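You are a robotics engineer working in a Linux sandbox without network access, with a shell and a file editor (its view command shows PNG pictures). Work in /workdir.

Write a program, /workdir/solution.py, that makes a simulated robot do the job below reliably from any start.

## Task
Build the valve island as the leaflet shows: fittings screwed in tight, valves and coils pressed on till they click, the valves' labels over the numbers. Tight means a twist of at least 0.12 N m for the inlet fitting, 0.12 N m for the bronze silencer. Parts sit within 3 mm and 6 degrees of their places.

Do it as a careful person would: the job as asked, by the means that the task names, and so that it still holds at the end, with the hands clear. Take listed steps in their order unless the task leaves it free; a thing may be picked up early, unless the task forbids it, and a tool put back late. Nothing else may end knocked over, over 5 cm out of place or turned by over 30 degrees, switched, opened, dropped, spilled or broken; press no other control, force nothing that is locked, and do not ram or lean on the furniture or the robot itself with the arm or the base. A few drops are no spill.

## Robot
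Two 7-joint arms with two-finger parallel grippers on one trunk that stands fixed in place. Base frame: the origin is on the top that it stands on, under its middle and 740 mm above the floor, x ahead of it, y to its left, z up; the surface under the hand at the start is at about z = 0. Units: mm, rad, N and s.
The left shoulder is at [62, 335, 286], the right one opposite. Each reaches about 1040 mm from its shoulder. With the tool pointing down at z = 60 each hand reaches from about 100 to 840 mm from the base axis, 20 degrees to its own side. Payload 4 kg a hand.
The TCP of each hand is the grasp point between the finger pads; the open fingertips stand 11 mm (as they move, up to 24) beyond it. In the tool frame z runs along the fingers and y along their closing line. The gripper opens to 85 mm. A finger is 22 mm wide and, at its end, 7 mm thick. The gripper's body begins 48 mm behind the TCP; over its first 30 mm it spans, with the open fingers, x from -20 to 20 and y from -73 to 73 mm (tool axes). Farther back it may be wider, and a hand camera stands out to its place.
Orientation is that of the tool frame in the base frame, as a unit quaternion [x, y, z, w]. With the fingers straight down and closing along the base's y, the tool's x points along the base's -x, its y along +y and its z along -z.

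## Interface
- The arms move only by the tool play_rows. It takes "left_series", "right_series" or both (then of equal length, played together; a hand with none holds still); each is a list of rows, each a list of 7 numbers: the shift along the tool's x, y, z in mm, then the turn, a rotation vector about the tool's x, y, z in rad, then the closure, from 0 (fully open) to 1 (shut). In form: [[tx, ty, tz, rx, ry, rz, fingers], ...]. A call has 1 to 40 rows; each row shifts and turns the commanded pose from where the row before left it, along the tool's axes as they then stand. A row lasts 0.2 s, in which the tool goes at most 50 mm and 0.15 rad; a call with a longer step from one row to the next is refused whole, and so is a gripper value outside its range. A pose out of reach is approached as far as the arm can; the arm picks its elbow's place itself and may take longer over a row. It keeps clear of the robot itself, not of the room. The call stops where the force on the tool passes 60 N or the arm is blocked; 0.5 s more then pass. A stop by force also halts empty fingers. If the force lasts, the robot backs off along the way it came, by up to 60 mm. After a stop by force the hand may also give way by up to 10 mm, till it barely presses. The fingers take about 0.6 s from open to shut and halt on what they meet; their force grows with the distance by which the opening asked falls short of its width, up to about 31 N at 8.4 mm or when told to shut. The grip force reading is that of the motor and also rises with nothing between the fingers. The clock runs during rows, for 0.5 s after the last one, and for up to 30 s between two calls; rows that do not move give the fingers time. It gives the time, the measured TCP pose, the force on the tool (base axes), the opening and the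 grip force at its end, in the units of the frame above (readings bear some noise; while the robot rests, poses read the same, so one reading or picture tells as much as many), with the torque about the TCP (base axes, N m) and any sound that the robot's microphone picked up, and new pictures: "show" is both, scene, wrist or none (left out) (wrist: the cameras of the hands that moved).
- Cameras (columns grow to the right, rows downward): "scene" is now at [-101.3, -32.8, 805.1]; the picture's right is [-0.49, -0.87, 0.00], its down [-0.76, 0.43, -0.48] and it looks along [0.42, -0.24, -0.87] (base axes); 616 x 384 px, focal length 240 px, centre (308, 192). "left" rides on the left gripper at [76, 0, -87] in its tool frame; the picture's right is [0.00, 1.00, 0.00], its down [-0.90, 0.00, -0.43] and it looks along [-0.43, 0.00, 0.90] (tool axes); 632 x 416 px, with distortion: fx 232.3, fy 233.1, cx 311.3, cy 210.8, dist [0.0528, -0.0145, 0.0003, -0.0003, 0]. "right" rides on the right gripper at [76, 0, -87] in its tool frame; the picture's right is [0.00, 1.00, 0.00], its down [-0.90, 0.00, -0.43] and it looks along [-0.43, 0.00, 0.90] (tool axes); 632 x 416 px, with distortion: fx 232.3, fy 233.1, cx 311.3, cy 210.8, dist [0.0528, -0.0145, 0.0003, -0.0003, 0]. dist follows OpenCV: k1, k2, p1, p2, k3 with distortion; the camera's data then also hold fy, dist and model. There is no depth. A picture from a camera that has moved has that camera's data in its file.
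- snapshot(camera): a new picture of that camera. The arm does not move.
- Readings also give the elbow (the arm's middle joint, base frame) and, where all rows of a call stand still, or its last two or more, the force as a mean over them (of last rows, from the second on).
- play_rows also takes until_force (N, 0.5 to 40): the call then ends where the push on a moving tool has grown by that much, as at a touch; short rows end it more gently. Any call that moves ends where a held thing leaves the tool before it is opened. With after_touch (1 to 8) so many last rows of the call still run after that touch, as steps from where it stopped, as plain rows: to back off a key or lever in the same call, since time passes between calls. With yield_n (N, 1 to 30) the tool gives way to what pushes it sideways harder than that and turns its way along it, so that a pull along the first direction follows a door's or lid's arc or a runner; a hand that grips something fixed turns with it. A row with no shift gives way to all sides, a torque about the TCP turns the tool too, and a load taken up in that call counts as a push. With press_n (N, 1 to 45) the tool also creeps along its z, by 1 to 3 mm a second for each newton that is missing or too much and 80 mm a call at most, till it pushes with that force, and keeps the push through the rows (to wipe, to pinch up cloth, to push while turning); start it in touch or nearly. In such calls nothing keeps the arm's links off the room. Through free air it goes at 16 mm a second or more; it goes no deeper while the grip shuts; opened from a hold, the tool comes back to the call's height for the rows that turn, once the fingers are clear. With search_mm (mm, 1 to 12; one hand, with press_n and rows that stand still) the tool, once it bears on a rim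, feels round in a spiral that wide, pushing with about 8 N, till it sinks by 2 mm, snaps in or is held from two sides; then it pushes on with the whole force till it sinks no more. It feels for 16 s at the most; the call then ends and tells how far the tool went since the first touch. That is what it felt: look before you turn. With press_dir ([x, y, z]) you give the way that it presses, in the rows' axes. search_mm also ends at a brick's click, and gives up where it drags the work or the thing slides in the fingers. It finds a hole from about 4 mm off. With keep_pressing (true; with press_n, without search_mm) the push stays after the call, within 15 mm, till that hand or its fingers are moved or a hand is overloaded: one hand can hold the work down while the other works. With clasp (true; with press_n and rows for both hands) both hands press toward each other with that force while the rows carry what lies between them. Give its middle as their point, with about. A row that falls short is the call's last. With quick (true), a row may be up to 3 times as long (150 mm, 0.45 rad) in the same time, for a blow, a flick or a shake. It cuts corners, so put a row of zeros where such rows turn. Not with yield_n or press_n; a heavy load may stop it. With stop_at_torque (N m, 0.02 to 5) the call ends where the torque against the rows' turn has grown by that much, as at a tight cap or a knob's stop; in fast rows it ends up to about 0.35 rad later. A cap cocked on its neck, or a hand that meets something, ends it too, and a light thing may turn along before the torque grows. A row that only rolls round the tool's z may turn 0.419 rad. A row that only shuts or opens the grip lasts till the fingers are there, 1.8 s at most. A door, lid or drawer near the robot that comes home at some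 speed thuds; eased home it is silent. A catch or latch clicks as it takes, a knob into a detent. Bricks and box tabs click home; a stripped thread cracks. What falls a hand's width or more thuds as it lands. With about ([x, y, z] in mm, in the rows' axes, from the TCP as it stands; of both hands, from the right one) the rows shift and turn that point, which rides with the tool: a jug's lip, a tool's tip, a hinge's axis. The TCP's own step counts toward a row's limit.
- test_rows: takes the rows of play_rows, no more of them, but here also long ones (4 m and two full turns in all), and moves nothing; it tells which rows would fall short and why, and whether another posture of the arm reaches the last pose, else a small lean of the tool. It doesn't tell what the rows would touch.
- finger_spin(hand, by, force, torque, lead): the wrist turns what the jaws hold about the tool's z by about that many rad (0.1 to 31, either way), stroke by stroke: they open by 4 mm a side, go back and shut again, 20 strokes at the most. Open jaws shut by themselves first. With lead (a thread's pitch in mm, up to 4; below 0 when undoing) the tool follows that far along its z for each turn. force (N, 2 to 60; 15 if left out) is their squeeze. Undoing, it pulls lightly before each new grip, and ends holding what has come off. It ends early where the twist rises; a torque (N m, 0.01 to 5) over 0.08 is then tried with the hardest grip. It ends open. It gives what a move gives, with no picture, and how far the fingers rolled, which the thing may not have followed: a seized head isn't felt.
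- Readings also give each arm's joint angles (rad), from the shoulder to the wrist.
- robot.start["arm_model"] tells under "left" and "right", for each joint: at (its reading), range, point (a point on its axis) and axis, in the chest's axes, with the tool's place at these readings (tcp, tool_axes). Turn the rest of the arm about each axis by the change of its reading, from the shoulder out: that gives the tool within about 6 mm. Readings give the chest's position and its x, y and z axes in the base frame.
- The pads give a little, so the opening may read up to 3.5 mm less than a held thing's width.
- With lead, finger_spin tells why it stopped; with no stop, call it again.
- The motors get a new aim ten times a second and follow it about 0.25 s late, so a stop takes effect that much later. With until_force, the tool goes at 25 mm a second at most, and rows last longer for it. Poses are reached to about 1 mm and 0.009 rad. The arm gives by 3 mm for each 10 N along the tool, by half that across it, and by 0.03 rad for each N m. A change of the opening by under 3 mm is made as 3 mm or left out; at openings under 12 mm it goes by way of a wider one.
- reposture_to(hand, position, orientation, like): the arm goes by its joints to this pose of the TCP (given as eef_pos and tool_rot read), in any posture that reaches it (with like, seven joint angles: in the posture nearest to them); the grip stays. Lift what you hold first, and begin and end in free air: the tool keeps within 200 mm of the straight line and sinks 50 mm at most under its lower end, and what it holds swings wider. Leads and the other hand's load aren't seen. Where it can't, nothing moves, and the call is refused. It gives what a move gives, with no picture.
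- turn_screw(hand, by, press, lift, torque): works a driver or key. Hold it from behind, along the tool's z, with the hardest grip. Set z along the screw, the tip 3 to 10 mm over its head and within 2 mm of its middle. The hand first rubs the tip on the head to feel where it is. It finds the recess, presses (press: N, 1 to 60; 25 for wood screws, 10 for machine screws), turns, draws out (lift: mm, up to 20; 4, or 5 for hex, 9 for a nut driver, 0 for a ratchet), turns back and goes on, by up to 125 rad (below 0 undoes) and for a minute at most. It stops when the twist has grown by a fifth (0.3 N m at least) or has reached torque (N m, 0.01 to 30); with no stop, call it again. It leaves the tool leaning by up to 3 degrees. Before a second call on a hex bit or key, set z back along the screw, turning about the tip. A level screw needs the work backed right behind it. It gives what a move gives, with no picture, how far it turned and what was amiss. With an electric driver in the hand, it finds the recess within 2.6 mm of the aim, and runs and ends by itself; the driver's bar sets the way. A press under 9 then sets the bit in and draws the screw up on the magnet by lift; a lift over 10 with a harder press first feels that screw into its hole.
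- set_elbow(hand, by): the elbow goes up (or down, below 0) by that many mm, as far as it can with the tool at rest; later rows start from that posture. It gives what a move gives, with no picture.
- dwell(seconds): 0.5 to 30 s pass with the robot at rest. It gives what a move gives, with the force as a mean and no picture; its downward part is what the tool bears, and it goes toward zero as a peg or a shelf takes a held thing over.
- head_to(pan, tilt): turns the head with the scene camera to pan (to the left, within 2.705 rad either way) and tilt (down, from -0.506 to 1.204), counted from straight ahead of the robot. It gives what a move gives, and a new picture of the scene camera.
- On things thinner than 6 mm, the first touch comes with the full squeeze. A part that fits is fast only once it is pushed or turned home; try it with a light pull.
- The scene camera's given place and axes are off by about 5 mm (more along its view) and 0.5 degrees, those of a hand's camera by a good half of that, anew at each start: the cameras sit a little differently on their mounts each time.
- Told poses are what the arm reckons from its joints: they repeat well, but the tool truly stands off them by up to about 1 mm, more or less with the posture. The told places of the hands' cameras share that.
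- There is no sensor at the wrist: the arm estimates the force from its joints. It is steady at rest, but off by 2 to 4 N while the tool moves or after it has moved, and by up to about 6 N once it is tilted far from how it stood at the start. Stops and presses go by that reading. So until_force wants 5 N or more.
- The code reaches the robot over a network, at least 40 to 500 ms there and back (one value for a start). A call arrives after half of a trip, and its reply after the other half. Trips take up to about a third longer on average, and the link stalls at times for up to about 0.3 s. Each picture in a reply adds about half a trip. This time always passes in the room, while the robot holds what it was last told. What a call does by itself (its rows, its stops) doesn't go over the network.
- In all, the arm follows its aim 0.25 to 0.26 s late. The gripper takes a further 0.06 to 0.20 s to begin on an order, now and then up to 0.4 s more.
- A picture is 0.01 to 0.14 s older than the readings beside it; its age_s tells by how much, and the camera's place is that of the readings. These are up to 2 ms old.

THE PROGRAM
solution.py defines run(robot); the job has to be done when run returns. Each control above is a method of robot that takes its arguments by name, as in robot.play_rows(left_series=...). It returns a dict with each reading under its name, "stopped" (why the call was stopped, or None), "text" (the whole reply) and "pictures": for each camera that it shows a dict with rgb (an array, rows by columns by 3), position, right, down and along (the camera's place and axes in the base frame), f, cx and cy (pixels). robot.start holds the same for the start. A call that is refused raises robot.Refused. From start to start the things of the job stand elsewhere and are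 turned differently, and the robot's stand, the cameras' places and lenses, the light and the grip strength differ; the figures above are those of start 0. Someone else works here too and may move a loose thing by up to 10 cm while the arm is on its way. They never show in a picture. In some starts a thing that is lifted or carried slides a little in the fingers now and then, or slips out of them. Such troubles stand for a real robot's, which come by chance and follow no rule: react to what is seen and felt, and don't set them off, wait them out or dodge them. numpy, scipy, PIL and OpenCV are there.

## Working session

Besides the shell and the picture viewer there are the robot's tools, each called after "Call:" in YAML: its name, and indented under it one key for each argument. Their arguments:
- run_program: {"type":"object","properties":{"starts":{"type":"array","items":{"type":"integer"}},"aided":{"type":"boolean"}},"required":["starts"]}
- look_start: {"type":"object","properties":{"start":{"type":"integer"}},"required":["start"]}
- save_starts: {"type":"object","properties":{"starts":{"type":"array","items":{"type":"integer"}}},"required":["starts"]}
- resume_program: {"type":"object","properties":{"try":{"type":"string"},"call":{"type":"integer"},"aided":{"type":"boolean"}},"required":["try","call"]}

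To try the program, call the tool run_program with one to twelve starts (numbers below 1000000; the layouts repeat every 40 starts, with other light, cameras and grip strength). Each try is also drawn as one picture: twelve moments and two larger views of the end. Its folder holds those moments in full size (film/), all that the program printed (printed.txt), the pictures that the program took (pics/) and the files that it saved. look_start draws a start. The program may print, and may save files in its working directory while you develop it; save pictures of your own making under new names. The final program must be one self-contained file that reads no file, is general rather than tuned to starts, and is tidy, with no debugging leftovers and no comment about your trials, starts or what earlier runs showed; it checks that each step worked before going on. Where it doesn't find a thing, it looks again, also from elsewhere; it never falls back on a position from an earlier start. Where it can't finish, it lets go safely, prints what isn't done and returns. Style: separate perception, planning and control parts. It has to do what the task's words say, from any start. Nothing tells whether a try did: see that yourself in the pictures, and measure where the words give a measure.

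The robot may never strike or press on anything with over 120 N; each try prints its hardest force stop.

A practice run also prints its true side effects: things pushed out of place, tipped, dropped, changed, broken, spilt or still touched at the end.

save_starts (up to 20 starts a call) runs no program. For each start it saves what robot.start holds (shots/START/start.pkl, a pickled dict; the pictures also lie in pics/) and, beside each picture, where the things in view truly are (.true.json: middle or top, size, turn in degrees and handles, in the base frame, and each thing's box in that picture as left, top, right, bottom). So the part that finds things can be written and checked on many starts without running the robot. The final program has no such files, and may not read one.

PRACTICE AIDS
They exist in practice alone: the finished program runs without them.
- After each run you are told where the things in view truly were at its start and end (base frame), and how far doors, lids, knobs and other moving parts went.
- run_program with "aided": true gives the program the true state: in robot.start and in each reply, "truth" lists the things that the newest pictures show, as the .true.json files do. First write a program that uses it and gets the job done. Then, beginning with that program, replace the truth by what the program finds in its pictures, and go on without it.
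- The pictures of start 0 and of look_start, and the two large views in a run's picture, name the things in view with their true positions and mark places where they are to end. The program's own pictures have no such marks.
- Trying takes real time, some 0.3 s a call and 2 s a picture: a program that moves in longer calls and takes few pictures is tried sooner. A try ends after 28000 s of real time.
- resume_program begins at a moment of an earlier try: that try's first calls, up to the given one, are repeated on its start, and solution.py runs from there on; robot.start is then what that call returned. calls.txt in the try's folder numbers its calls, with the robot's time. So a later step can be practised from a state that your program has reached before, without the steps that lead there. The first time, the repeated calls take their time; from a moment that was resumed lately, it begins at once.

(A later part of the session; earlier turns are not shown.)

```bash
cd /workdir && cat dev/p3*.py
```

```text
# ======================================================================================
# Perception
# ======================================================================================

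def cloud(paint, share, mean, spread, ties):
    """A cluster of a paint's colours (see View.colours), from its spreads and their correlations."""
    ab, av, bv = ties
    covariance = np.outer(spread, spread) * [[1, ab, av], [ab, 1, bv], [av, bv, 1]]
    return paint, share, mean, np.linalg.inv(np.linalg.cholesky(covariance))


PAINT_CLOUDS = [cloud(*row) for row in [
    ("mat", 3.86, (0.01, 0.0, 0.01), (0.02, 0.017, 0.065), (0.5, -0.1, 0.0)),
    ("mat", 0.14, (0.02, 0.01, -0.24), (0.023, 0.02, 0.13), (0.4, -0.1, 0.1)),
    ("mat", 0.05, (0.02, -0.01, -0.65), (0.03, 0.03, 0.25), (0.3, 0.0, 0.0)),
    ("pale", 1.1, (0.2, 0.08, 0.54), (0.027, 0.033, 0.242), (-0.5, -0.2, 0.5)),
    ("pale", 0.35, (0.1, -0.01, -0.3), (0.054, 0.04, 0.249), (0.4, 0.5, 0.6)),
    ("pale", 0.05, (0.32, -0.05, -0.04), (0.117, 0.127, 0.269), (-0.2, -0.2, 0.1)),
    ("dark", 0.53, (0.1, 0.06, -1.75), (0.094, 0.089, 0.275), (0.6, -0.5, -0.6)),
    ("dark", 0.47, (0.15, -0.14, -1.08), (0.12, 0.116, 0.389), (-0.6, -0.2, 0.4)),
    ("slate", 0.25, (0.19, 0.15, -0.6), (0.025, 0.025, 0.17), (0.2, 0.0, 0.0)),
    ("bronze", 0.53, (0.39, -0.38, 0.07), (0.07, 0.104, 0.324), (-0.8, -0.5, 0.7)),
    ("bronze", 0.47, (0.26, -0.34, -0.5), (0.086, 0.14, 0.231), (-0.6, 0.0, 0.2)),
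    ("red", 0.4, (1.07, 0.06, -0.13), (0.148, 0.048, 0.183), (-0.4, -0.3, 0.3)),
    ("red", 0.1, (0.89, -0.02, -0.89), (0.322, 0.052, 0.299), (-0.2, -0.4, 0.2)),
    ("blue", 0.44, (-0.16, 0.63, -0.05), (0.109, 0.081, 0.2), (-0.7, 0.3, -0.1)),
    ("blue", 0.16, (-0.21, 0.47, -0.62), (0.168, 0.203, 0.337), (-0.9, 0.4, -0.5)),
    ("yellow", 0.42, (0.4, -1.03, 0.21), (0.043, 0.259, 0.176), (-0.3, -0.1, 0.3)),
    ("yellow", 0.08, (0.34, -0.89, -0.6), (0.084, 0.391, 0.287), (-0.8, -0.3, 0.5)),
    ("green", 0.4, (-0.36, -0.22, -0.13), (0.119, 0.064, 0.156), (0.8, 0.3, 0.3)),
    ("green", 0.1, (-0.36, -0.26, -0.92), (0.198, 0.121, 0.298), (0.9, 0.6, 0.6)),
    ("orange", 0.41, (0.83, -0.46, 0.08), (0.065, 0.139, 0.167), (-0.7, -0.2, 0.3)),
    ("orange", 0.09, (0.74, -0.5, -0.79), (0.178, 0.231, 0.232), (-0.9, -0.3, 0.3)),
]]


def sample(image, pixels):
    """An image's values at fractional pixels, given in an array of any shape."""
    flat = np.asarray(pixels, np.float32).reshape(-1, 2)
    rows = np.zeros((len(flat) // 1024 + 1, 1024, 2), np.float32)
    rows.reshape(-1, 2)[:len(flat)] = flat
    values = cv2.remap(image, rows, None, cv2.INTER_LINEAR, borderMode=cv2.BORDER_REPLICATE)
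    return values.reshape(-1, *image.shape[2:])[:len(flat)].reshape(pixels.shape[:-1] + image.shape[2:])


class View:
    """A picture with its camera's pose and lens.

    robot and things list the shapes, each with its pose, that are known to block its sight.
    """

    def __init__(self, picture, camera, robot=(), things=(), known_mat=None):
        self.robot, self.things, self.known_mat = list(robot), list(things), known_mat
        self.rgb = np.asarray(picture["rgb"])[..., :3].astype(np.float32)
        self.camera, self.eye = camera, camera[:3, 3]
        self.focal = np.array([picture["f"], picture.get("fy", picture["f"])])
        self.centre = np.array([picture["cx"], picture["cy"]]) - 0.5
        self.lens = np.array(picture.get("dist", np.zeros(5)), float)
        self.size = np.array(self.rgb.shape[1::-1])
        self.tone = cv2.GaussianBlur(np.sqrt(self.rgb + 4), (0, 0), 0.6)

    def project(self, points):
        local = carry(inverse(self.camera), points)
        flat = np.clip(local[..., :2] / np.maximum(local[..., 2:], 1e-3), -1.7, 1.7)
        x, y = flat[..., 0], flat[..., 1]
        k1, k2, p1, p2, k3 = self.lens
        r2 = np.minimum(x * x + y * y, 3.2)
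        gain = 1 + r2 * (k1 + r2 * (k2 + r2 * k3))
        bent = np.stack([x * gain + 2 * p1 * x * y + p2 * (r2 + 2 * x * x),
                         y * gain + 2 * p2 * x * y + p1 * (r2 + 2 * y * y)], -1)
        return bent * self.focal + self.centre

    def scale(self, points):
        """Millimetres per pixel at these points."""
        return np.linalg.norm(np.asarray(points) - self.eye, axis=-1) / self.focal[0]

    def on_bench(self, points):
        """Where the lines of sight through these points meet the bench."""
        return self.eye + (points - self.eye) * self.eye[2] / np.maximum(self.eye[2] - points[..., 2:], 5)

    def frames(self, points, border=4):
        """Whether each point is in the picture."""
        pixels = self.project(points)
        return ((pixels > border) & (pixels < self.size - 1 - border)).all(-1)

    def shows(self, points, skip=None):
        """Whether each point is in the picture and behind no known thing."""
        seen, blockers = self.frames(points), [thing for thing in self.robot + self.things if thing[0] is not skip]
        if blockers:
            offsets = np.array([carry(T, shape.middle) for shape, T in blockers]) - self.eye
            aside = (offsets ** 2).sum(1) - np.maximum(unit(points - self.eye) @ offsets.T, 0) ** 2
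            near = seen[..., None] & (aside < [shape.radius ** 2 for shape, _ in blockers])
            for k in np.flatnonzero(near.reshape(-1, len(offsets)).any(0)):
                (shape, T), risk = blockers[k], near[..., k]
                seen[risk] &= ~shape.hides(carry(inverse(T), points[risk]), carry(inverse(T), self.eye), 0.4)
        return seen

    @cached_property
    def slopes(self):
        """Per pixel, the products of the tone's slopes across and down, summed over the colours."""
        across, down = (cv2.Sobel(self.tone, -1, *order, scale=1 / 8) for order in ((1, 0), (0, 1)))
        return np.dstack([(across * across).sum(2), (across * down).sum(2), (down * down).sum(2)])

    @cached_property
    def logs(self):
        """Per pixel, on a log scale: red to green, blue to green, brightness."""
        red, green, blue = np.log(cv2.GaussianBlur(self.rgb, (0, 0), 0.6) + 10).transpose(2, 0, 1)
        return np.dstack([red - green, blue - green, (red + green + blue) / 3])

    @cached_property
    def mat(self):
        """The mat's colour; at first sight, the greenest that fills a good part of the picture."""
        logs, mat = self.logs[::6, ::6].reshape(-1, 3), self.known_mat
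        if mat is None:
            lit = logs[logs[:, 2] > np.percentile(logs[:, 2], 90) - 1.1]
            mat = np.median(lit[lit[:, 0] <= np.percentile(lit[:, 0], 20)], 0)
        alike = logs[(np.abs(logs - mat) < (0.06, 0.06, 0.7)).all(1)]
        return np.median(alike, 0) if len(alike) > 200 else mat

    @cached_property
    def colours(self):
        """The logs against the mat's, with the unevenness of the light taken out."""
        colours = self.logs - self.mat
        coarse = colours[4::8, 4::8]
        on_mat = (np.abs(coarse) < (0.07, 0.07, 0.9)).all(2).astype(np.float32)
        light = cv2.GaussianBlur(on_mat * coarse[..., 2], (0, 0), 3) / (cv2.GaussianBlur(on_mat, (0, 0), 3) + 0.02)
        colours[..., 2] -= cv2.resize(light, tuple(self.size))
        return colours

    @cached_property
    def paints(self):
        """Per paint, a picture of how likely each pixel shows it."""
        odds = {}
        for paint, share, mean, inverse_spread in PAINT_CLOUDS:
            miss = cv2.transform(self.colours - np.float32(mean), np.float32(inverse_spread))
            cloud = np.float32(share * np.linalg.det(inverse_spread)) / (1 + (miss * miss).sum(2) / 6) ** 4.5
            odds[paint] = odds.get(paint, 0) + cloud
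        total = sum(odds.values()) + np.float32(1e-4)
        return {paint: cloud / total for paint, cloud in odds.items()}

    def likelihood(self, paints, pixels):
        """How likely each pixel shows one of these paints, given as words."""
        return sum(sample(self.paints[paint], pixels) for paint in set(paints.split()))


Edges = namedtuple("Edges", "index target normal weight")
FAINT = 0.45


def find_edges(view, shape, T, reach):
    """For each edge point that shows, the picture's edge within reach pixels across it."""
    index = shape.edges_seen(carry(inverse(T), view.eye))
    index = index[view.shows(carry(T, shape.edge[index]), skip=shape)]
    pixels = view.project(carry(T, shape.edge[index]))
    along = view.project(carry(T, shape.edge[index] + 0.5 * shape.tangent[index])) - pixels
    along = unit(along)
    normal = along[:, ::-1] * (1, -1)
    steps = np.arange(-np.ceil(2 * reach) - 2, np.ceil(2 * reach) + 3) * 0.5
    lines = pixels[:, None] + steps[:, None] * normal[:, None]
    profile = sum(sample(view.tone, lines + side * along[:, None]) for side in (-0.8, 0, 0.8)) / 3
    slope = np.linalg.norm(profile[:, 2:] - profile[:, :-2], axis=2)
    before, at, after, steps = slope[:, :-2], slope[:, 1:-1], slope[:, 2:], steps[2:-2]
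    worth = np.where((at >= before) & (at > after), at / (at + 0.6), 0) * np.exp(-(steps / reach) ** 2)
    best = np.arange(len(index)), worth.argmax(1)
    before, at, after = before[best], at[best], after[best]
    offset = steps[best[1]] + 0.25 * np.clip((after - before) / np.maximum(2 * at - before - after, 1e-6), -1, 1)
    weight = np.where(worth[best] > 0, at ** 2 / (at ** 2 + FAINT ** 2), 0)
    return Edges(index, pixels + offset[:, None] * normal, normal, weight)


def likeliest(view, shape, T, poses, count):
    """A few of the poses, all near T but well apart, that lay most of a shape's edges on the picture's."""
    edges = find_edges(view, shape, T, 1)
    if not len(edges.index):
        return [T]
    pixels = view.project(shape.edge[edges.index] @ poses[:, :3, :3].swapaxes(1, 2) + poses[:, None, :3, 3])
    across, down = edges.normal.T
    slope = (sample(view.slopes, pixels) * np.column_stack([across ** 2, 2 * across * down, down ** 2])).sum(-1)
    scores, chosen = (slope / (slope + FAINT ** 2)).mean(1), []
    for _ in range(count):
        chosen.append(scores.argmax())
        scores[np.linalg.norm(pixels - pixels[chosen[-1]], axis=-1).mean(1) < 2] = -1
    return list(poses[chosen])


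def edge_misses(view, shape, T, edges):
    return ((view.project(carry(T, shape.edge[edges.index])) - edges.target) * edges.normal).sum(1)


def settle(misses, weight, values, spread, tolerance):
    """One robust Gauss-Newton step; spread is how far each value is expected from zero."""
    base = misses(values)
    slopes = np.column_stack([(misses(values + 0.01 * step) - base) / 0.01 for step in np.diag(spread)])
    weight = weight / (1 + (base / tolerance) ** 2) ** 2
    normal = slopes.T @ (slopes * weight[:, None]) + np.eye(len(spread))
    return values - spread * np.linalg.solve(normal, slopes.T @ (weight * base) + values / spread)


def refine(pieces, posed, spread, reaches):
    """The pose that best lays shapes' edges on the pictures'.

    A piece is a view, a shape and the shape's place in the frame that is sought; posed maps
    free values, each expected within its spread of zero, to that frame's pose.
    """
    values, spread = np.zeros(len(spread)), np.array(spread, float)
    for reach in reaches:
        found = [find_edges(view, shape, posed(values) @ place, reach) for view, shape, place in pieces]

        def misses(values):
            T = posed(values)
            return np.concatenate([edge_misses(view, shape, T @ place, edges)
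                                   for (view, shape, place), edges in zip(pieces, found)])

        values = settle(misses, np.concatenate([edges.weight for edges in found]), values, spread, reach / 2)
    return posed(values)


def refine_resting(view, shape, T, reaches, rolls=False):
    """Refines a pose by sliding and swivelling it on its support, and maybe by rolling it."""
    middle = carry(T, shape.middle)

    def posed(values):
        moved = shift(*(middle + (*values[:2], 0))) @ turn(Z, values[2]) @ shift(*-middle) @ T
        return moved @ turn(Z, values[3]) if rolls else moved

    return refine([(view, shape, np.eye(4))], posed, (4, 4, 0.1, 0.3)[:3 + rolls], reaches)


def edge_support(view, shape, T):
    """The share of the shape's visible edges that the picture bears out."""
    edges = find_edges(view, shape, T, 1.5)
    fit = edges.weight * np.exp(-(edge_misses(view, shape, T, edges) / 1.1) ** 2)
    return float(fit.mean()) if len(fit) else 0.0


def paint_agreement(view, shape, index, pixels):
    """How likely the pixels (one for each skin point, along the last axis) have one of that point's paints."""
    agreement = np.zeros(pixels.shape[:-1])
    for paints in set(shape.paint[index]):
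        own = shape.paint[index] == paints
        agreement[..., own] = view.likelihood(paints, pixels[..., own, :])
    return agreement


class Sighting:
    """How well a picture bears out a part at a pose, each from 0 to 1.

    share is how much of it shows; paint and edge are how well its colours and edges agree;
    free is how much of what shows next to it, known things apart, is bare mat, and spill
    how much of that has the part's own paint.
    """

    def __init__(self, view, kind, T):
        self.kind, self.pose, shape = kind, T, kind.shape
        eye, self.scale = carry(inverse(T), view.eye), view.scale(carry(T, shape.middle))
        index, weight = shape.skin_seen(eye)
        points = carry(T, shape.skin[index])
        shown = weight * view.shows(points, skip=shape)
        self.share = shown.sum() / max(weight.sum(), 1e-6)
        self.paint = shown @ paint_agreement(view, shape, index, view.project(points)) / max(shown.sum(), 1e-6)
        self.edge = edge_support(view, shape, T)
        beyond = view.on_bench(carry(T, shape.outline_seen(eye, 1.5 + 2.5 * self.scale)))
        beyond = view.project(beyond[view.shows(beyond, skip=shape)])
        self.free = (view.likelihood("mat", beyond).sum() + 3) / (len(beyond) + 4)
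        self.spill = view.likelihood(kind.paints[0], beyond).sum() / (len(beyond) + 4)
        self.merit = self.paint ** 2 * self.edge * np.sqrt(self.free)
        agrees = self.paint > 0.6 and self.edge > 0.27 or self.paint > 0.4 and self.edge > 0.7
        self.credible = self.share > 0.5 and agrees
        self.convincing = (self.credible and self.share > 0.6 and self.free > 0.55 and self.spill < 0.17
                           and self.merit > 0.18)


def sight(view, kind, T, slack=3.0):
    """Fits a resting part to the picture, starting from a pose within about slack mm of its true one."""
    reach = np.clip(slack / view.scale(T[:3, 3]), 2, 5)
    T = refine_resting(view, kind.shape, T, (reach, reach, 0.7 * reach, 1.5))
    rolls = kind.family == "fitting" and rest_of(T) == "lying"
    return Sighting(view, kind, refine_resting(view, kind.shape, best_roll(view, kind, T), (1.5, 1.2), rolls))


def best_roll(view, kind, T):
    """A part's pose, with a fitting's hexagon turned as it shows."""
    rolls = range(0, 60, 10) if kind.family == "fitting" else [0]
    return max((T @ turn(Z, roll * DEG) for roll in rolls), key=lambda rolled: edge_support(view, kind.shape, rolled))


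@lru_cache(maxsize=None)
def nudges(radius):
    """Level moves that shift and swivel a part of that radius by a few mm."""
    return np.array([shift(x, y) @ turn(Z, arc / radius) for x, y, arc in lattice((8, 1), (8, 1), (4.5, 1.5))])


def polished(view, seen):
    """The best fit within a few mm of a sighting."""
    kind, middle = seen.kind, carry(seen.pose, seen.kind.shape.middle)
    trials = shift(*middle) @ nudges(kind.shape.radius) @ shift(*-middle) @ seen.pose
    return best_of([seen] + [sight(view, kind, T, 0) for T in likeliest(view, kind.shape, seen.pose, trials, 4)])


def best_sighting(view, kind, place):
    """The best way to see a part of this kind resting about this place, or None."""
    shape, trials = kind.shape, []
    slides = (ground((0, 0), 4, 1) * (4.0 if kind.family == "valve" else 2.5)).reshape(-1, 1, 3)
    for rest, yaw, T in kind.turned_guises(15):
        T = shift(*(place - carry(T, shape.middle))[:2]) @ T
        eye = carry(inverse(T), view.eye)
        index, weight = (values[::1 + len(values) // 100] for values in shape.skin_seen(eye))
        inside = paint_agreement(view, shape, index, view.project(carry(T, shape.skin[index]) + slides))
        beyond = view.on_bench(carry(T, shape.outline_seen(eye, 5)[::4]))
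        free = sample(view.paints["mat"], view.project(beyond + slides)).mean(1)
        scores = inside @ weight / weight.sum() * (0.6 + 0.4 * free)
        trials.append((scores.max(), rest, yaw, shift(*slides[scores.argmax(), 0]) @ T))
    trials.sort(key=lambda trial: -trial[0])
    chosen = []
    for score, rest, yaw, T in trials:
        fresh = all(rest != other[0] or abs(wrap(yaw - other[1])) > 20 * DEG for other in chosen)
        if fresh and score > max(0.35, 0.75 * trials[0][0]) and len(chosen) < 6:
            chosen.append((rest, yaw, T))
    best = best_of(sight(view, kind, T) for _, _, T in chosen)
    return polished(view, best) if best and best.credible else best


def best_of(sightings):
    return max(filter(None, sightings), key=lambda seen: seen.merit, default=None)


def weakest_sighting(views, kind, T):
    return min((Sighting(view, kind, T) for view in views), key=lambda seen: seen.merit)


def sight_on_deck(views, kind, place, reach):
    """The best way to see in several pictures a part on the manifold's deck or pins, with its mark near a place."""
    slides, fits = np.array([shift(*step) for step in lattice((reach, 2), (reach, 2))]), []
    for (_, _, T), level in product(kind.turned_guises(10), (DECK, DECK + PIN_HEIGHT)):
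        T = shift(*(place - carry(T, kind.mark_middle))[:2], level) @ T
        T, = likeliest(views[0], kind.shape, T, slides @ T, 1)
        fits.append(weakest_sighting(views, kind, refine_resting(views[0], kind.shape, T, (3, 2))))
    fits.sort(key=lambda seen: -seen.merit)
    return best_of(weakest_sighting(views, kind, polished(views[0], seen).pose) for seen in fits[:5])


def sight_anyhow(views, kind, place):
    """The best way to see in several pictures a part that is turned anyhow and has its mark about this place."""
    shape, mark = kind.shape, kind.mark_middle
    index = np.arange(0, len(shape.skin), 1 + len(shape.skin) // 120)
    axes = unit([point for point in lattice((1, 0.4), (1, 0.4), (1, 0.4)) if np.abs(point).max() > 0.9])
    rolls = range(0, 360, 20) if kind.family == "valve" else [0]
    poses = np.array([aim(axis, Z, place) @ turn(Z, roll * DEG) @ shift(*-mark) for axis, roll in product(axes, rolls)])
    points = shape.skin[index] @ poses[:, :3, :3].swapaxes(1, 2) + poses[:, None, :3, 3]
    normals, slides = shape.facing[index] @ poses[:, :3, :3].swapaxes(1, 2), lattice((4, 4), (4, 4), (4, 4))
    scores = np.zeros((len(slides), len(poses)))
    for view in views:
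        weight = np.maximum(normals @ unit(view.eye - place), 0) / np.sqrt(np.bincount(shape.piece)[shape.piece[index]])
        for row, slide in zip(scores, slides):
            row += (paint_agreement(view, shape, index, view.project(points + slide)) * weight).sum(1) / weight.sum(1)
    best, fits = scores.max(0), []
    for _ in range(10):
        k = best.argmax()
        best[np.einsum("nij,ij->n", poses[:, :3, :3], poses[k, :3, :3]) > 1 + 2 * np.cos(35 * DEG)] = -1
        T = shift(*slides[scores[:, k].argmax()]) @ poses[k]
        for reaches in ((5, 4, 3), (3, 2, 1.5)):
            pivot = best_roll(views[0], kind, T) @ shift(*shape.middle)
            T = refine([(view, shape, np.eye(4)) for view in views],
                       lambda values: pivot @ twist(values) @ shift(*-shape.middle),
                       (4, 4, 4, 0.15, 0.15, 0.15), reaches)
        fits.append(weakest_sighting(views, kind, T))
    return best_of(fits)


def seeds(view, kind, grid, pixels, allowed):
    """The middles of the patches with the kind's paints, in a grid of points that show at these pixels."""
    blur = (8.0 if kind.family == "valve" else 5.0) / np.linalg.norm(grid[0, 1] - grid[0, 0])
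    shares = [cv2.GaussianBlur(view.likelihood(paints, pixels) * allowed, (0, 0), blur) for paints in kind.paints]
    strength = sum(shares)
    mixed = np.min([cv2.GaussianBlur(share, (0, 0), blur) for share in shares], 0) > 0.025
    peaks = (strength >= cv2.dilate(strength, np.ones((7, 7)))) & (strength > 0.4) & mixed
    points, weights, middles = grid[strength > 0.25], strength[strength > 0.25], []
    for middle in grid[peaks][np.argsort(-strength[peaks])]:
        for _ in range(3):
            near = np.linalg.norm(points - middle, axis=1) < kind.shape.radius
            middle = np.average(points[near], 0, weights[near])
        if all(np.linalg.norm(middle - other) > 8 for other in middles):
            middles.append(middle)
    return middles


def find_block(view, shape, centre, reach):
    """The likeliest pose of a long block of one paint within reach of a place, and its score (0 to 1)."""
    block, spacing = shape.solids[0], 5.0
    half = block.high.max(0)
    grid = ground(centre, reach + half[1], spacing, half[2])
    votes = (sample(view.paints[block.paint], view.project(grid)) - 0.5) * view.shows(grid, skip=shape)
    offsets, trials = ground((0, 0), spacing * (half[1] // spacing + 8), spacing), []
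    for yaw in np.arange(-90, 90, 3) * DEG:
        outside = (np.abs(carry(turn(Z, -yaw), offsets)) - half)[..., :2].max(-1)
        inner, band = outside < 0, (outside >= 0) & (outside < 24)
        scores = cv2.filter2D(np.float32(votes), -1, inner / inner.sum() - band / band.sum(),
                              borderType=cv2.BORDER_CONSTANT)
        trials.append((shift(*grid.reshape(-1, 3)[scores.argmax(), :2]) @ turn(Z, yaw), float(scores.max())))
    return max(trials, key=lambda trial: trial[1])


def fit_block(view, shape, rough):
    """The exact pose of a block, whichever way round it lies, and how well its edges agree."""
    starts = [rough @ shift(x, y) for x, y in product((-7, 0, 7), (-9, 0, 9))]
    near = max((refine_resting(view, shape, T, (5, 4, 3, 2)) for T in starts),
               key=lambda T: edge_support(view, shape, T))
    poses = [refine_resting(view, shape, near @ turn(Z, yaw), (4, 3, 2, 1.5, 1.2)) for yaw in (0, np.pi)]
    return max(((T, edge_support(view, shape, T)) for T in poses), key=lambda fit: fit[1])


def label_evidence(view, kind, T):
    """Above zero where the picture has a coloured valve's label at its -x end, below at the other."""
    plain, painted = (next(np.array(mean[:2]) for paint, _, mean, _ in PAINT_CLOUDS if paint == wanted)
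                      for wanted in ("pale", kind.paints[0]))
    for end in (-1, 1):
        points = carry(T, [(41 * end, y, z) for y in range(-5, 6, 2) for z in range(14, 21, 2)])
        square = unit(view.eye - points.mean(0)) @ T[:3, 0] * end
        if 12 * square / view.scale(points[0]) > 4 and view.shows(points, skip=kind.shape).all():
            hue = sample(view.colours, view.project(points))[:, :2].mean(0)
            tint = (hue - plain) @ (painted - plain) / np.sum((painted - plain) ** 2)
            return end * float(np.clip((tint - 0.45) / 0.2, -1, 1))
    return 0.0


def stem_evidence(view, kind, T):
    """Above zero where the picture has a valve's only stem at its +x end, below at the other."""
    eye, evidence = carry(inverse(T), view.eye), 0.0
    for end in (-1, 1):
        points = carry(T, [(STEM_X * end, 0, z) for z in range(30, 45, 2)])
        behind = view.on_bench(points)
        free = view.shows(behind, skip=kind.shape) & ~VALVE_BODY.hides(carry(inverse(T), behind), eye, 2)
        pixels = view.project(points[free])
        evidence += end * (sample(view.paints["pale"], pixels) - sample(view.paints["mat"], pixels)).sum() / 6
    return float(evidence)


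class HandCamera:
    """A hand's camera, whose true place on the hand is learnt from how it sees the open pads."""

    def __init__(self):
        self.place, self.pad_views, self.mat = HAND_CAMERA, [], None

    def learn(self, picture, width):
        if width < FULL_OPENING - 2 or len(self.pad_views) >= 4:
            return
        view, shape, told = View(picture, np.eye(4)), pads(width), inverse(HAND_CAMERA)
        self.pad_views.append((view, shape, np.eye(4)))

        def fitted(start):
            return refine(self.pad_views, lambda values: twist(values) @ start,
                          (3, 3, 3, 0.002, 0.002, 0.002), (2.5, 2, 1.5, 1.2))

        def support(T):
            return sum(edge_support(view, shape, T) for view, shape, _ in self.pad_views)

        trials = np.array([shift(*offset) @ told for offset in lattice((7, 0.7), (7, 0.7), (14, 2))])
        starts = likeliest(view, shape, told, trials, 4) + [inverse(pose(HAND_CAMERA[:3, :3], self.place[:3, 3]))]
        self.place = inverse(max(map(fitted, starts), key=support))


def told_camera(picture):
    return aim(picture["along"], picture["right"], picture["position"])
```

```bash
cd /workdir && cat dev/p4*.py
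```

```text
# --- The bench as it is known ---------------------------------------------------------

CELL, MAP_CORNER, MAP_SIZE = 10.0, np.array([-400.0, -1100.0]), (140, 220)
CELLS = np.dstack([(np.indices(MAP_SIZE).transpose(1, 2, 0) + 0.5) * CELL + MAP_CORNER, np.zeros(MAP_SIZE)])
LEVELS, TALL, WALL = (25, 50, 80, 120, 170, 230), 290.0, 2000.0
SHARP = 1.75


def map_values(heights, points):
    """What a map of the bench, of any fineness, holds under these points."""
    cell = np.float32(CELL * MAP_SIZE[0] / len(heights))
    rows, columns = (np.clip((points[..., k] - MAP_CORNER[k]) / cell, 0, heights.shape[k] - 1).astype(int)
                     for k in (0, 1))
    return heights[rows, columns]


def draw_heights(heights, things):
    """Raises a map of the bench to the tops of these things."""
    cell = CELL * MAP_SIZE[0] / len(heights)
    pieces = [carry(T, np.vstack([solid.low, solid.high])) for shape, T in things for solid in shape.solids]
    drawn = np.zeros_like(heights)
    for corners in sorted(pieces, key=lambda corners: corners[:, 2].max()):
        outline = np.int32(16 * ((corners[:, :2] - MAP_CORNER) / cell - 0.5))[:, ::-1]
        cv2.fillConvexPoly(drawn, cv2.convexHull(outline.copy()), float(corners[:, 2].max()), shift=4)
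    return np.maximum(heights, drawn)


def widened(heights, cells):
    return cv2.dilate(heights, cv2.getStructuringElement(cv2.MORPH_ELLIPSE, (2 * cells + 1,) * 2))


def footprint(things, cells):
    """The cells under these things and within so many cells of them."""
    return widened(draw_heights(np.zeros(MAP_SIZE, np.float32), things), cells) > 0


def patches(mask, cells):
    """The parts of a map that are at least so many cells across."""
    core = cv2.erode(np.uint8(mask), np.ones((cells, cells)), anchor=(0, 0))
    return cv2.dilate(core, np.ones((cells, cells)), anchor=(cells - 1, cells - 1)) > 0


def around(place, reach):
    return np.linalg.norm((CELLS - place)[..., :2], axis=-1) < reach


def shaded(heights, eye, points):
    """Whether anything in a map of heights may stand between the eye and each point."""
    shares = np.linspace(0, 1, 40)[:, None, None] * min(1, TALL / eye[2])
    way = points + shares * (eye - points)
    return (way[..., 2] < map_values(heights, way)).any(0)


class Part:
    """A part as last seen. label is the evidence that its pose has the label at the right end."""

    def __init__(self, seen):
        self.kind, self.pose, self.scale, self.merit = seen.kind, seen.pose, seen.scale, seen.merit
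        self.label = 0.0 if self.kind.stems else np.inf
        self.seat, self.hand, self.grasp = None, None, None
        self.failures, self.label_looks, self.is_vetted = Counter(), 0, False

    @property
    def middle(self):
        return carry(self.pose, self.kind.shape.middle)

    def read_label(self, view):
        """Adds what the picture tells of a valve's ends; returns whether the pose had to be turned round."""
        if self.kind.stems:
            evidence = label_evidence if len(self.kind.stems) == 2 else stem_evidence
            self.label = min(self.label, 1.5) + evidence(view, self.kind, self.pose)
        if self.label >= 0:
            return False
        self.pose, self.label = self.pose @ turn(Z, np.pi), -self.label
        return True

    def overlaps(self, kind, T):
        corners = carry(inverse(self.pose) @ T, np.vstack([kind.shape.skin, kind.shape.middle]))
        return np.mean(self.kind.shape.depth(corners) < 1.0) > 0.1


class Bench:
    """The manifold, the rack and the parts, and maps of the rest.

    For each cell, ceiling is how high anything there may stand, bare whether the mat showed
    there at the last look, seen whether any look is still good, and sharpness that look's mm per pixel.
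    """

    def __init__(self, robot_body):
        self.robot_body = robot_body
        self.manifold, self.rack, self.parts, self.lost = None, None, [], set()
        self.ceiling = np.float32(TALL * (CELLS[..., 0] > 0))
        self.bare, self.seen = np.zeros(MAP_SIZE, bool), CELLS[..., 0] < 0
        self.sharpness = np.full(MAP_SIZE, np.inf)

    def fixtures(self):
        return [(shape, T) for shape, T in ((MANIFOLD, self.manifold), (RACK, self.rack)) if T is not None]

    def things(self, without=None):
        return self.fixtures() + [(part.kind.shape, part.pose) for part in self.parts if part is not without]

    def loose(self, kind=None):
        return [part for part in self.parts if not (part.seat or part.hand) and kind in (None, part.kind)]

    def unsure(self):
        return [part for part in self.loose() if part.merit < 0.25]

    def held(self):
        return next((part for part in self.parts if part.hand), None)

    def missing(self):
        return list(NEEDED - Counter(part.kind for part in self.parts))

    def is_filled(self, seat):
        return any(part.seat is seat for part in self.parts)

    def rack_places(self):
        """Where a fitting stands in each hole of the rack."""
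        return [] if self.rack is None else [self.rack @ shift(*hole, RACK_TOP - THREAD) for hole in RACK_HOLES]

    def clutter(self):
        """The heights of the big things that have no part in the job."""
        rest = np.where(footprint(self.things() + self.robot_body, 1), np.float32(0), self.ceiling)
        levels = [np.float32(level * patches(rest >= level, 6)) for level in (*LEVELS, TALL)]
        return np.minimum(rest, widened(np.max(levels, 0), 2))

    def searched_area(self):
        """Where loose parts may lie: round the manifold, on the mat or not seen yet."""
        mat = cv2.morphologyEx(np.uint8(self.bare), cv2.MORPH_CLOSE, np.ones((9, 9))) > 0
        near = (np.abs(carry(inverse(self.manifold), CELLS)[..., :2]) < (480, 620)).all(-1)
        return near & (mat & (self.clutter() == 0) | ~self.seen) & ~footprint(self.robot_body, 1)

    def strays(self):
        """Where something small lies that is not yet known."""
        if self.manifold is None:
            return np.zeros(MAP_SIZE, bool)
        unknown = (self.ceiling > 0) & self.searched_area() & ~footprint(self.things() + self.robot_body, 2)
        return patches(unknown, 2)

    def sighted_strays(self):
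        return self.strays() & self.seen

    def unexplained(self):
        return self.strays() | patches(self.searched_area() & ~self.seen, 2)

    def obstacles(self):
        """The heights of all that is not a known thing, with a wall well short of the mat's far edge."""
        heights = np.maximum(self.clutter(), np.minimum(self.ceiling, 50) * self.strays())
        heights[CELLS[..., 0] > CELLS[self.bare, 0].max(initial=700) - 70] = WALL
        return heights

    def carve(self, view):
        """Updates the maps. Where the mat shows behind a point, nothing stands as high as that point."""
        clear, covered = (change(view.paints["mat"], np.ones((3, 3))) for change in (cv2.erode, cv2.dilate))

        def shown(points):
            steep = unit(view.eye - points)[..., 2] > 0.25
            steep[steep] = view.shows(view.on_bench(points[steep]))
            return steep

        showing, pixels = shown(CELLS), view.project(CELLS)
        bare = showing & (sample(clear, pixels) > 0.6)
        new = showing & self.bare & (sample(covered, pixels) < 0.15) & (view.scale(CELLS) < 4)
        new[new] = ~shaded(widened(self.clutter(), 1), view.eye, CELLS[new])
        self.bare, self.seen = (self.bare | bare) & ~new, self.seen | showing
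        self.ceiling[new], self.ceiling[bare] = TALL, 0
        for level in LEVELS:
            higher = self.ceiling > level
            points = CELLS[higher] + level * Z
            free = (sample(clear, view.project(points)) > 0.6) & shown(points)
            self.ceiling[higher] = np.where(free, level, self.ceiling[higher])

    def absorb(self, view):
        """Learns from a hand's picture; returns the loose parts that it bears out."""
        view.things = self.things()
        if self.rack is None:
            self.find_rack(view)
        confirmed, doubted = self.recheck(view)
        view.things = self.fixtures() + [(part.kind.shape, part.pose) for part in self.parts if part not in doubted]
        self.carve(view)
        confirmed += self.discover(view, doubted)
        view.things = self.things()
        for part in confirmed:
            part.read_label(view)
        near = (view.scale(CELLS) < SHARP) & view.frames(CELLS, 20)
        near[near] = view.shows(CELLS[near])
        self.sharpness[near] = np.minimum(self.sharpness[near], view.scale(CELLS[near]))
        return confirmed

    def find_rack(self, view):
        rough, score = find_block(view, RACK, view.eye, 300)
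        if score > 0.7 and view.scale(rough[:3, 3]) < SHARP:
            T, support = fit_block(view, RACK, rough)
            self.rack = T if support > 0.52 else None

    def recheck(self, view):
        """Sorts the loose parts that should show into those that do and those in doubt."""
        confirmed, doubted = [], []
        for part in self.loose():
            if view.scale(part.middle) > SHARP or not view.frames(part.middle, 12):
                continue
            seen = Sighting(view, part.kind, part.pose)
            if seen.share > 0.5 and (seen.scale < 1.1 * part.scale or not seen.credible):
                seen = sight(view, part.kind, part.pose)
                seen = polished(view, seen) if seen.merit < 0.6 else seen
                if seen.credible:
                    part.pose, part.scale, part.merit = seen.pose, seen.scale, seen.merit
            if seen.credible:
                confirmed.append(part)
            elif seen.share > 0.7 and seen.paint < 0.3:
                self.forget(part)
            elif seen.share > 0.7:
                doubted.append(part)
        return confirmed, doubted

    def forget(self, part):
        """Drops a part that is no longer where it was; the bench round it wants a new look."""
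        self.parts = [other for other in self.parts if other is not part]
        self.lost.add(part.kind)
        region = around(part.middle, 150) & self.searched_area()
        self.sharpness[region], self.seen[region] = np.inf, False

    def lift(self, part):
        """Notes that the place where a part lay is free."""
        self.ceiling[footprint([(part.kind.shape, part.pose)], 2) & (self.clutter() == 0)] = 0

    def is_possible(self, seen):
        """Whether a sighting keeps out of the bench and the manifold."""
        points = carry(inverse(self.manifold) @ seen.pose, seen.kind.shape.skin)
        return np.mean(np.minimum(MANIFOLD.depth(points), points[:, 2]) < -4) < 0.1

    def discover(self, view, doubted):
        """Looks for the parts that are missing or unsure, and drops the entries that they replace."""
        unsure = doubted + self.unsure()
        known = [part for part in self.parts if part not in unsure and not part.hand]
        kinds = [kind for kind in NEEDED if kind in self.missing() + [part.kind for part in unsure]]
        if not kinds:
            return []
        view.things = self.fixtures() + [(part.kind.shape, part.pose) for part in self.parts if part not in unsure]
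        taken = draw_heights(np.zeros(np.multiply(MAP_SIZE, 2), np.float32),
                             self.fixtures() + [(part.kind.shape, part.pose) for part in known])
        grid = ground(view.eye, 360, 3, 14)
        allowed = ((view.scale(grid) < SHARP) & (map_values(taken, grid) == 0)
                   & map_values(self.searched_area(), grid))
        allowed[allowed] = view.shows(grid[allowed]) & ~shaded(self.clutter(), view.eye, grid[allowed])
        pixels = view.project(grid)
        sightings = [best_sighting(view, kind, seed) for kind in kinds
                     for seed in seeds(view, kind, grid, pixels, allowed)[:NEEDED[kind] + 2]]
        sightings += [sight(view, kind, place) for kind, place in product(kinds, self.rack_places())
                      if kind.family == "fitting" and view.scale(place[:3, 3]) < SHARP and view.frames(place[:3, 3])]
        found = []
        sightings = [seen for seen in sightings if seen and seen.convincing and self.is_possible(seen)]
        for seen in sorted(sightings, key=lambda seen: -seen.merit):
            rivals = [part for part in self.parts if not part.hand and part.overlaps(seen.kind, seen.pose)
                      or part.kind is seen.kind and NEEDED[seen.kind] == 1]
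            if all(part in doubted or part in unsure and part.merit < seen.merit for part in rivals):
                found.append(Part(seen))
                found[-1].failures = sum((part.failures for part in rivals), Counter())
                self.parts = [part for part in self.parts if part not in rivals] + found[-1:]
        return found

    def paint_clusters(self, views, kind, centre):
        """The places about a centre where pictures from different sides all show the paint of a kind's mark."""
        cells, paint = np.stack([ground(centre, 120, 4, z) for z in range(10, 100, 4)]), kind.mark.paint
        alike = [(part.kind.shape, part.pose) for part in self.parts if part.kind.mark.paint == paint]
        alike += [(shape, T) for shape, T in self.fixtures() if shape.solids[0].paint == paint]
        hull, places = np.ones(cells.shape[:-1]), []
        for view in map(copy, views):
            view.things = alike
            hull *= view.likelihood(paint, view.project(cells)) * view.shows(view.on_bench(cells))
        hull = gaussian_filter(hull, 1.2)
        while hull.max() > 0.12 and len(places) < 5:
            place = cells.reshape(-1, 3)[hull.argmax()]
            for _ in range(3):
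                near = np.linalg.norm(cells - place, axis=-1) < kind.shape.radius
                place = np.average(cells[near], 0, hull[near] ** 2)
            hull[near] = 0
            places.append(place)
        return places

    def discover_fallen(self, views, kind, centre):
        """Looks in pictures from different sides for a part that has fallen on to the things about a place.

        A part of the manifold's own paint is sought all over the deck, by its edges.
        """
        places, reach = self.paint_clusters(views, kind, centre), 12
        sightings = [sight_anyhow(views, kind, place) for place in places]
        if kind.mark.paint == MANIFOLD.solids[0].paint:
            places, reach = [centre + y * self.manifold[:3, 1] for y in (-55, 0, 55)], 30
        sightings += [sight_on_deck(views, kind, place, reach) for place in places
                      if place[2] > DECK and MANIFOLD.depth(carry(inverse(self.manifold), (*place[:2], DECK))) < 15]
        best = best_of(seen for seen in sightings if seen.credible and seen.merit > 0.2 and seen.edge > 0.35
                       and self.is_possible(seen) and not any(part.overlaps(kind, seen.pose) for part in self.parts))
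        if best:
            self.parts.append(Part(best))
            for view in views:
                self.parts[-1].read_label(view)


def locate_seat(view, bench, shape):
    """The pose of the manifold or the rack as this picture has it, so that the hand's own errors cancel."""
    T = bench.manifold if shape is MANIFOLD else bench.rack
    pieces = [(view, shape, np.eye(4))]
    pieces += [(view, part.kind.shape, part.seat.place) for part in bench.parts
               if shape is MANIFOLD and part.seat and part.kind.family == "valve"]
    return refine(pieces, lambda values: T @ twist((*values[:2], 0, 0, 0, values[2])),
                  (1.5, 1.5, 0.005), (4, 3, 2, 1.5))


def locate_in_hand(view, kind, tool, grasp):
    """A held part's pose, seeing whether it has slid or tipped between the pads.

    One picture tells little of a small part's distance, so its shift is put down to a slide
    along the fingers. A part counts as tipped only where that fits clearly better.
    """
    view, shape, is_small = copy(view), kind.shape, kind.family != "valve"
    view.robot, view.things = [(finger_outline(grasp.width), tool)], []
    expected = tool @ inverse(grasp.tool)
    gripped = best_roll(view, kind, expected)
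    pivot = pose(tool[:3, :3], carry(gripped, shape.middle))

    def slid(motion):
        return pivot @ twist(motion) @ inverse(pivot) @ gripped

    def motion_of(T):
        moved = inverse(pivot) @ T @ inverse(gripped) @ pivot
        return np.r_[moved[:3, 3], rotation_between(np.eye(4), moved)]

    def best_fit(tips):
        trials = np.array([slid((x, 0, z, 0, tip, 0)) for x, z, tip in lattice((9, 0.75), (10, 2), (tips, 5 * DEG))])
        fits = [refine([(view, shape, np.eye(4))], lambda values: slid(motion_of(start) + values),
                       (2, 0.4, 2, 0.001, 0.001 + tips / 6, 0.001), (3, 2, 1.5, 1.2))
                for start in [gripped] + likeliest(view, shape, gripped, trials, 4)]
        return max((edge_support(view, shape, T) - np.linalg.norm(motion_of(T)[:3] / (40, 40, 50)) - tips / 3,
                    tuple(motion_of(T))) for T in fits)

    rolls_instead = is_small and abs(grasp.tool[2, 1]) > 0.7
    x, y, z, _, tip, _ = max(map(best_fit, [0] if rolls_instead else [0, 20 * DEG]))[1]
    if is_small:
        across = unit(np.cross(carry(inverse(tool), pivot[:3, 3]) - HAND_CAMERA[:3, 3], Y))
        likely = across * (1, 0, 5)
        x, _, z = likely * ((x, y, z) @ across) / (likely @ across)
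    return slid((x, y, z, 0, tip, 0)) @ inverse(gripped) @ expected
```

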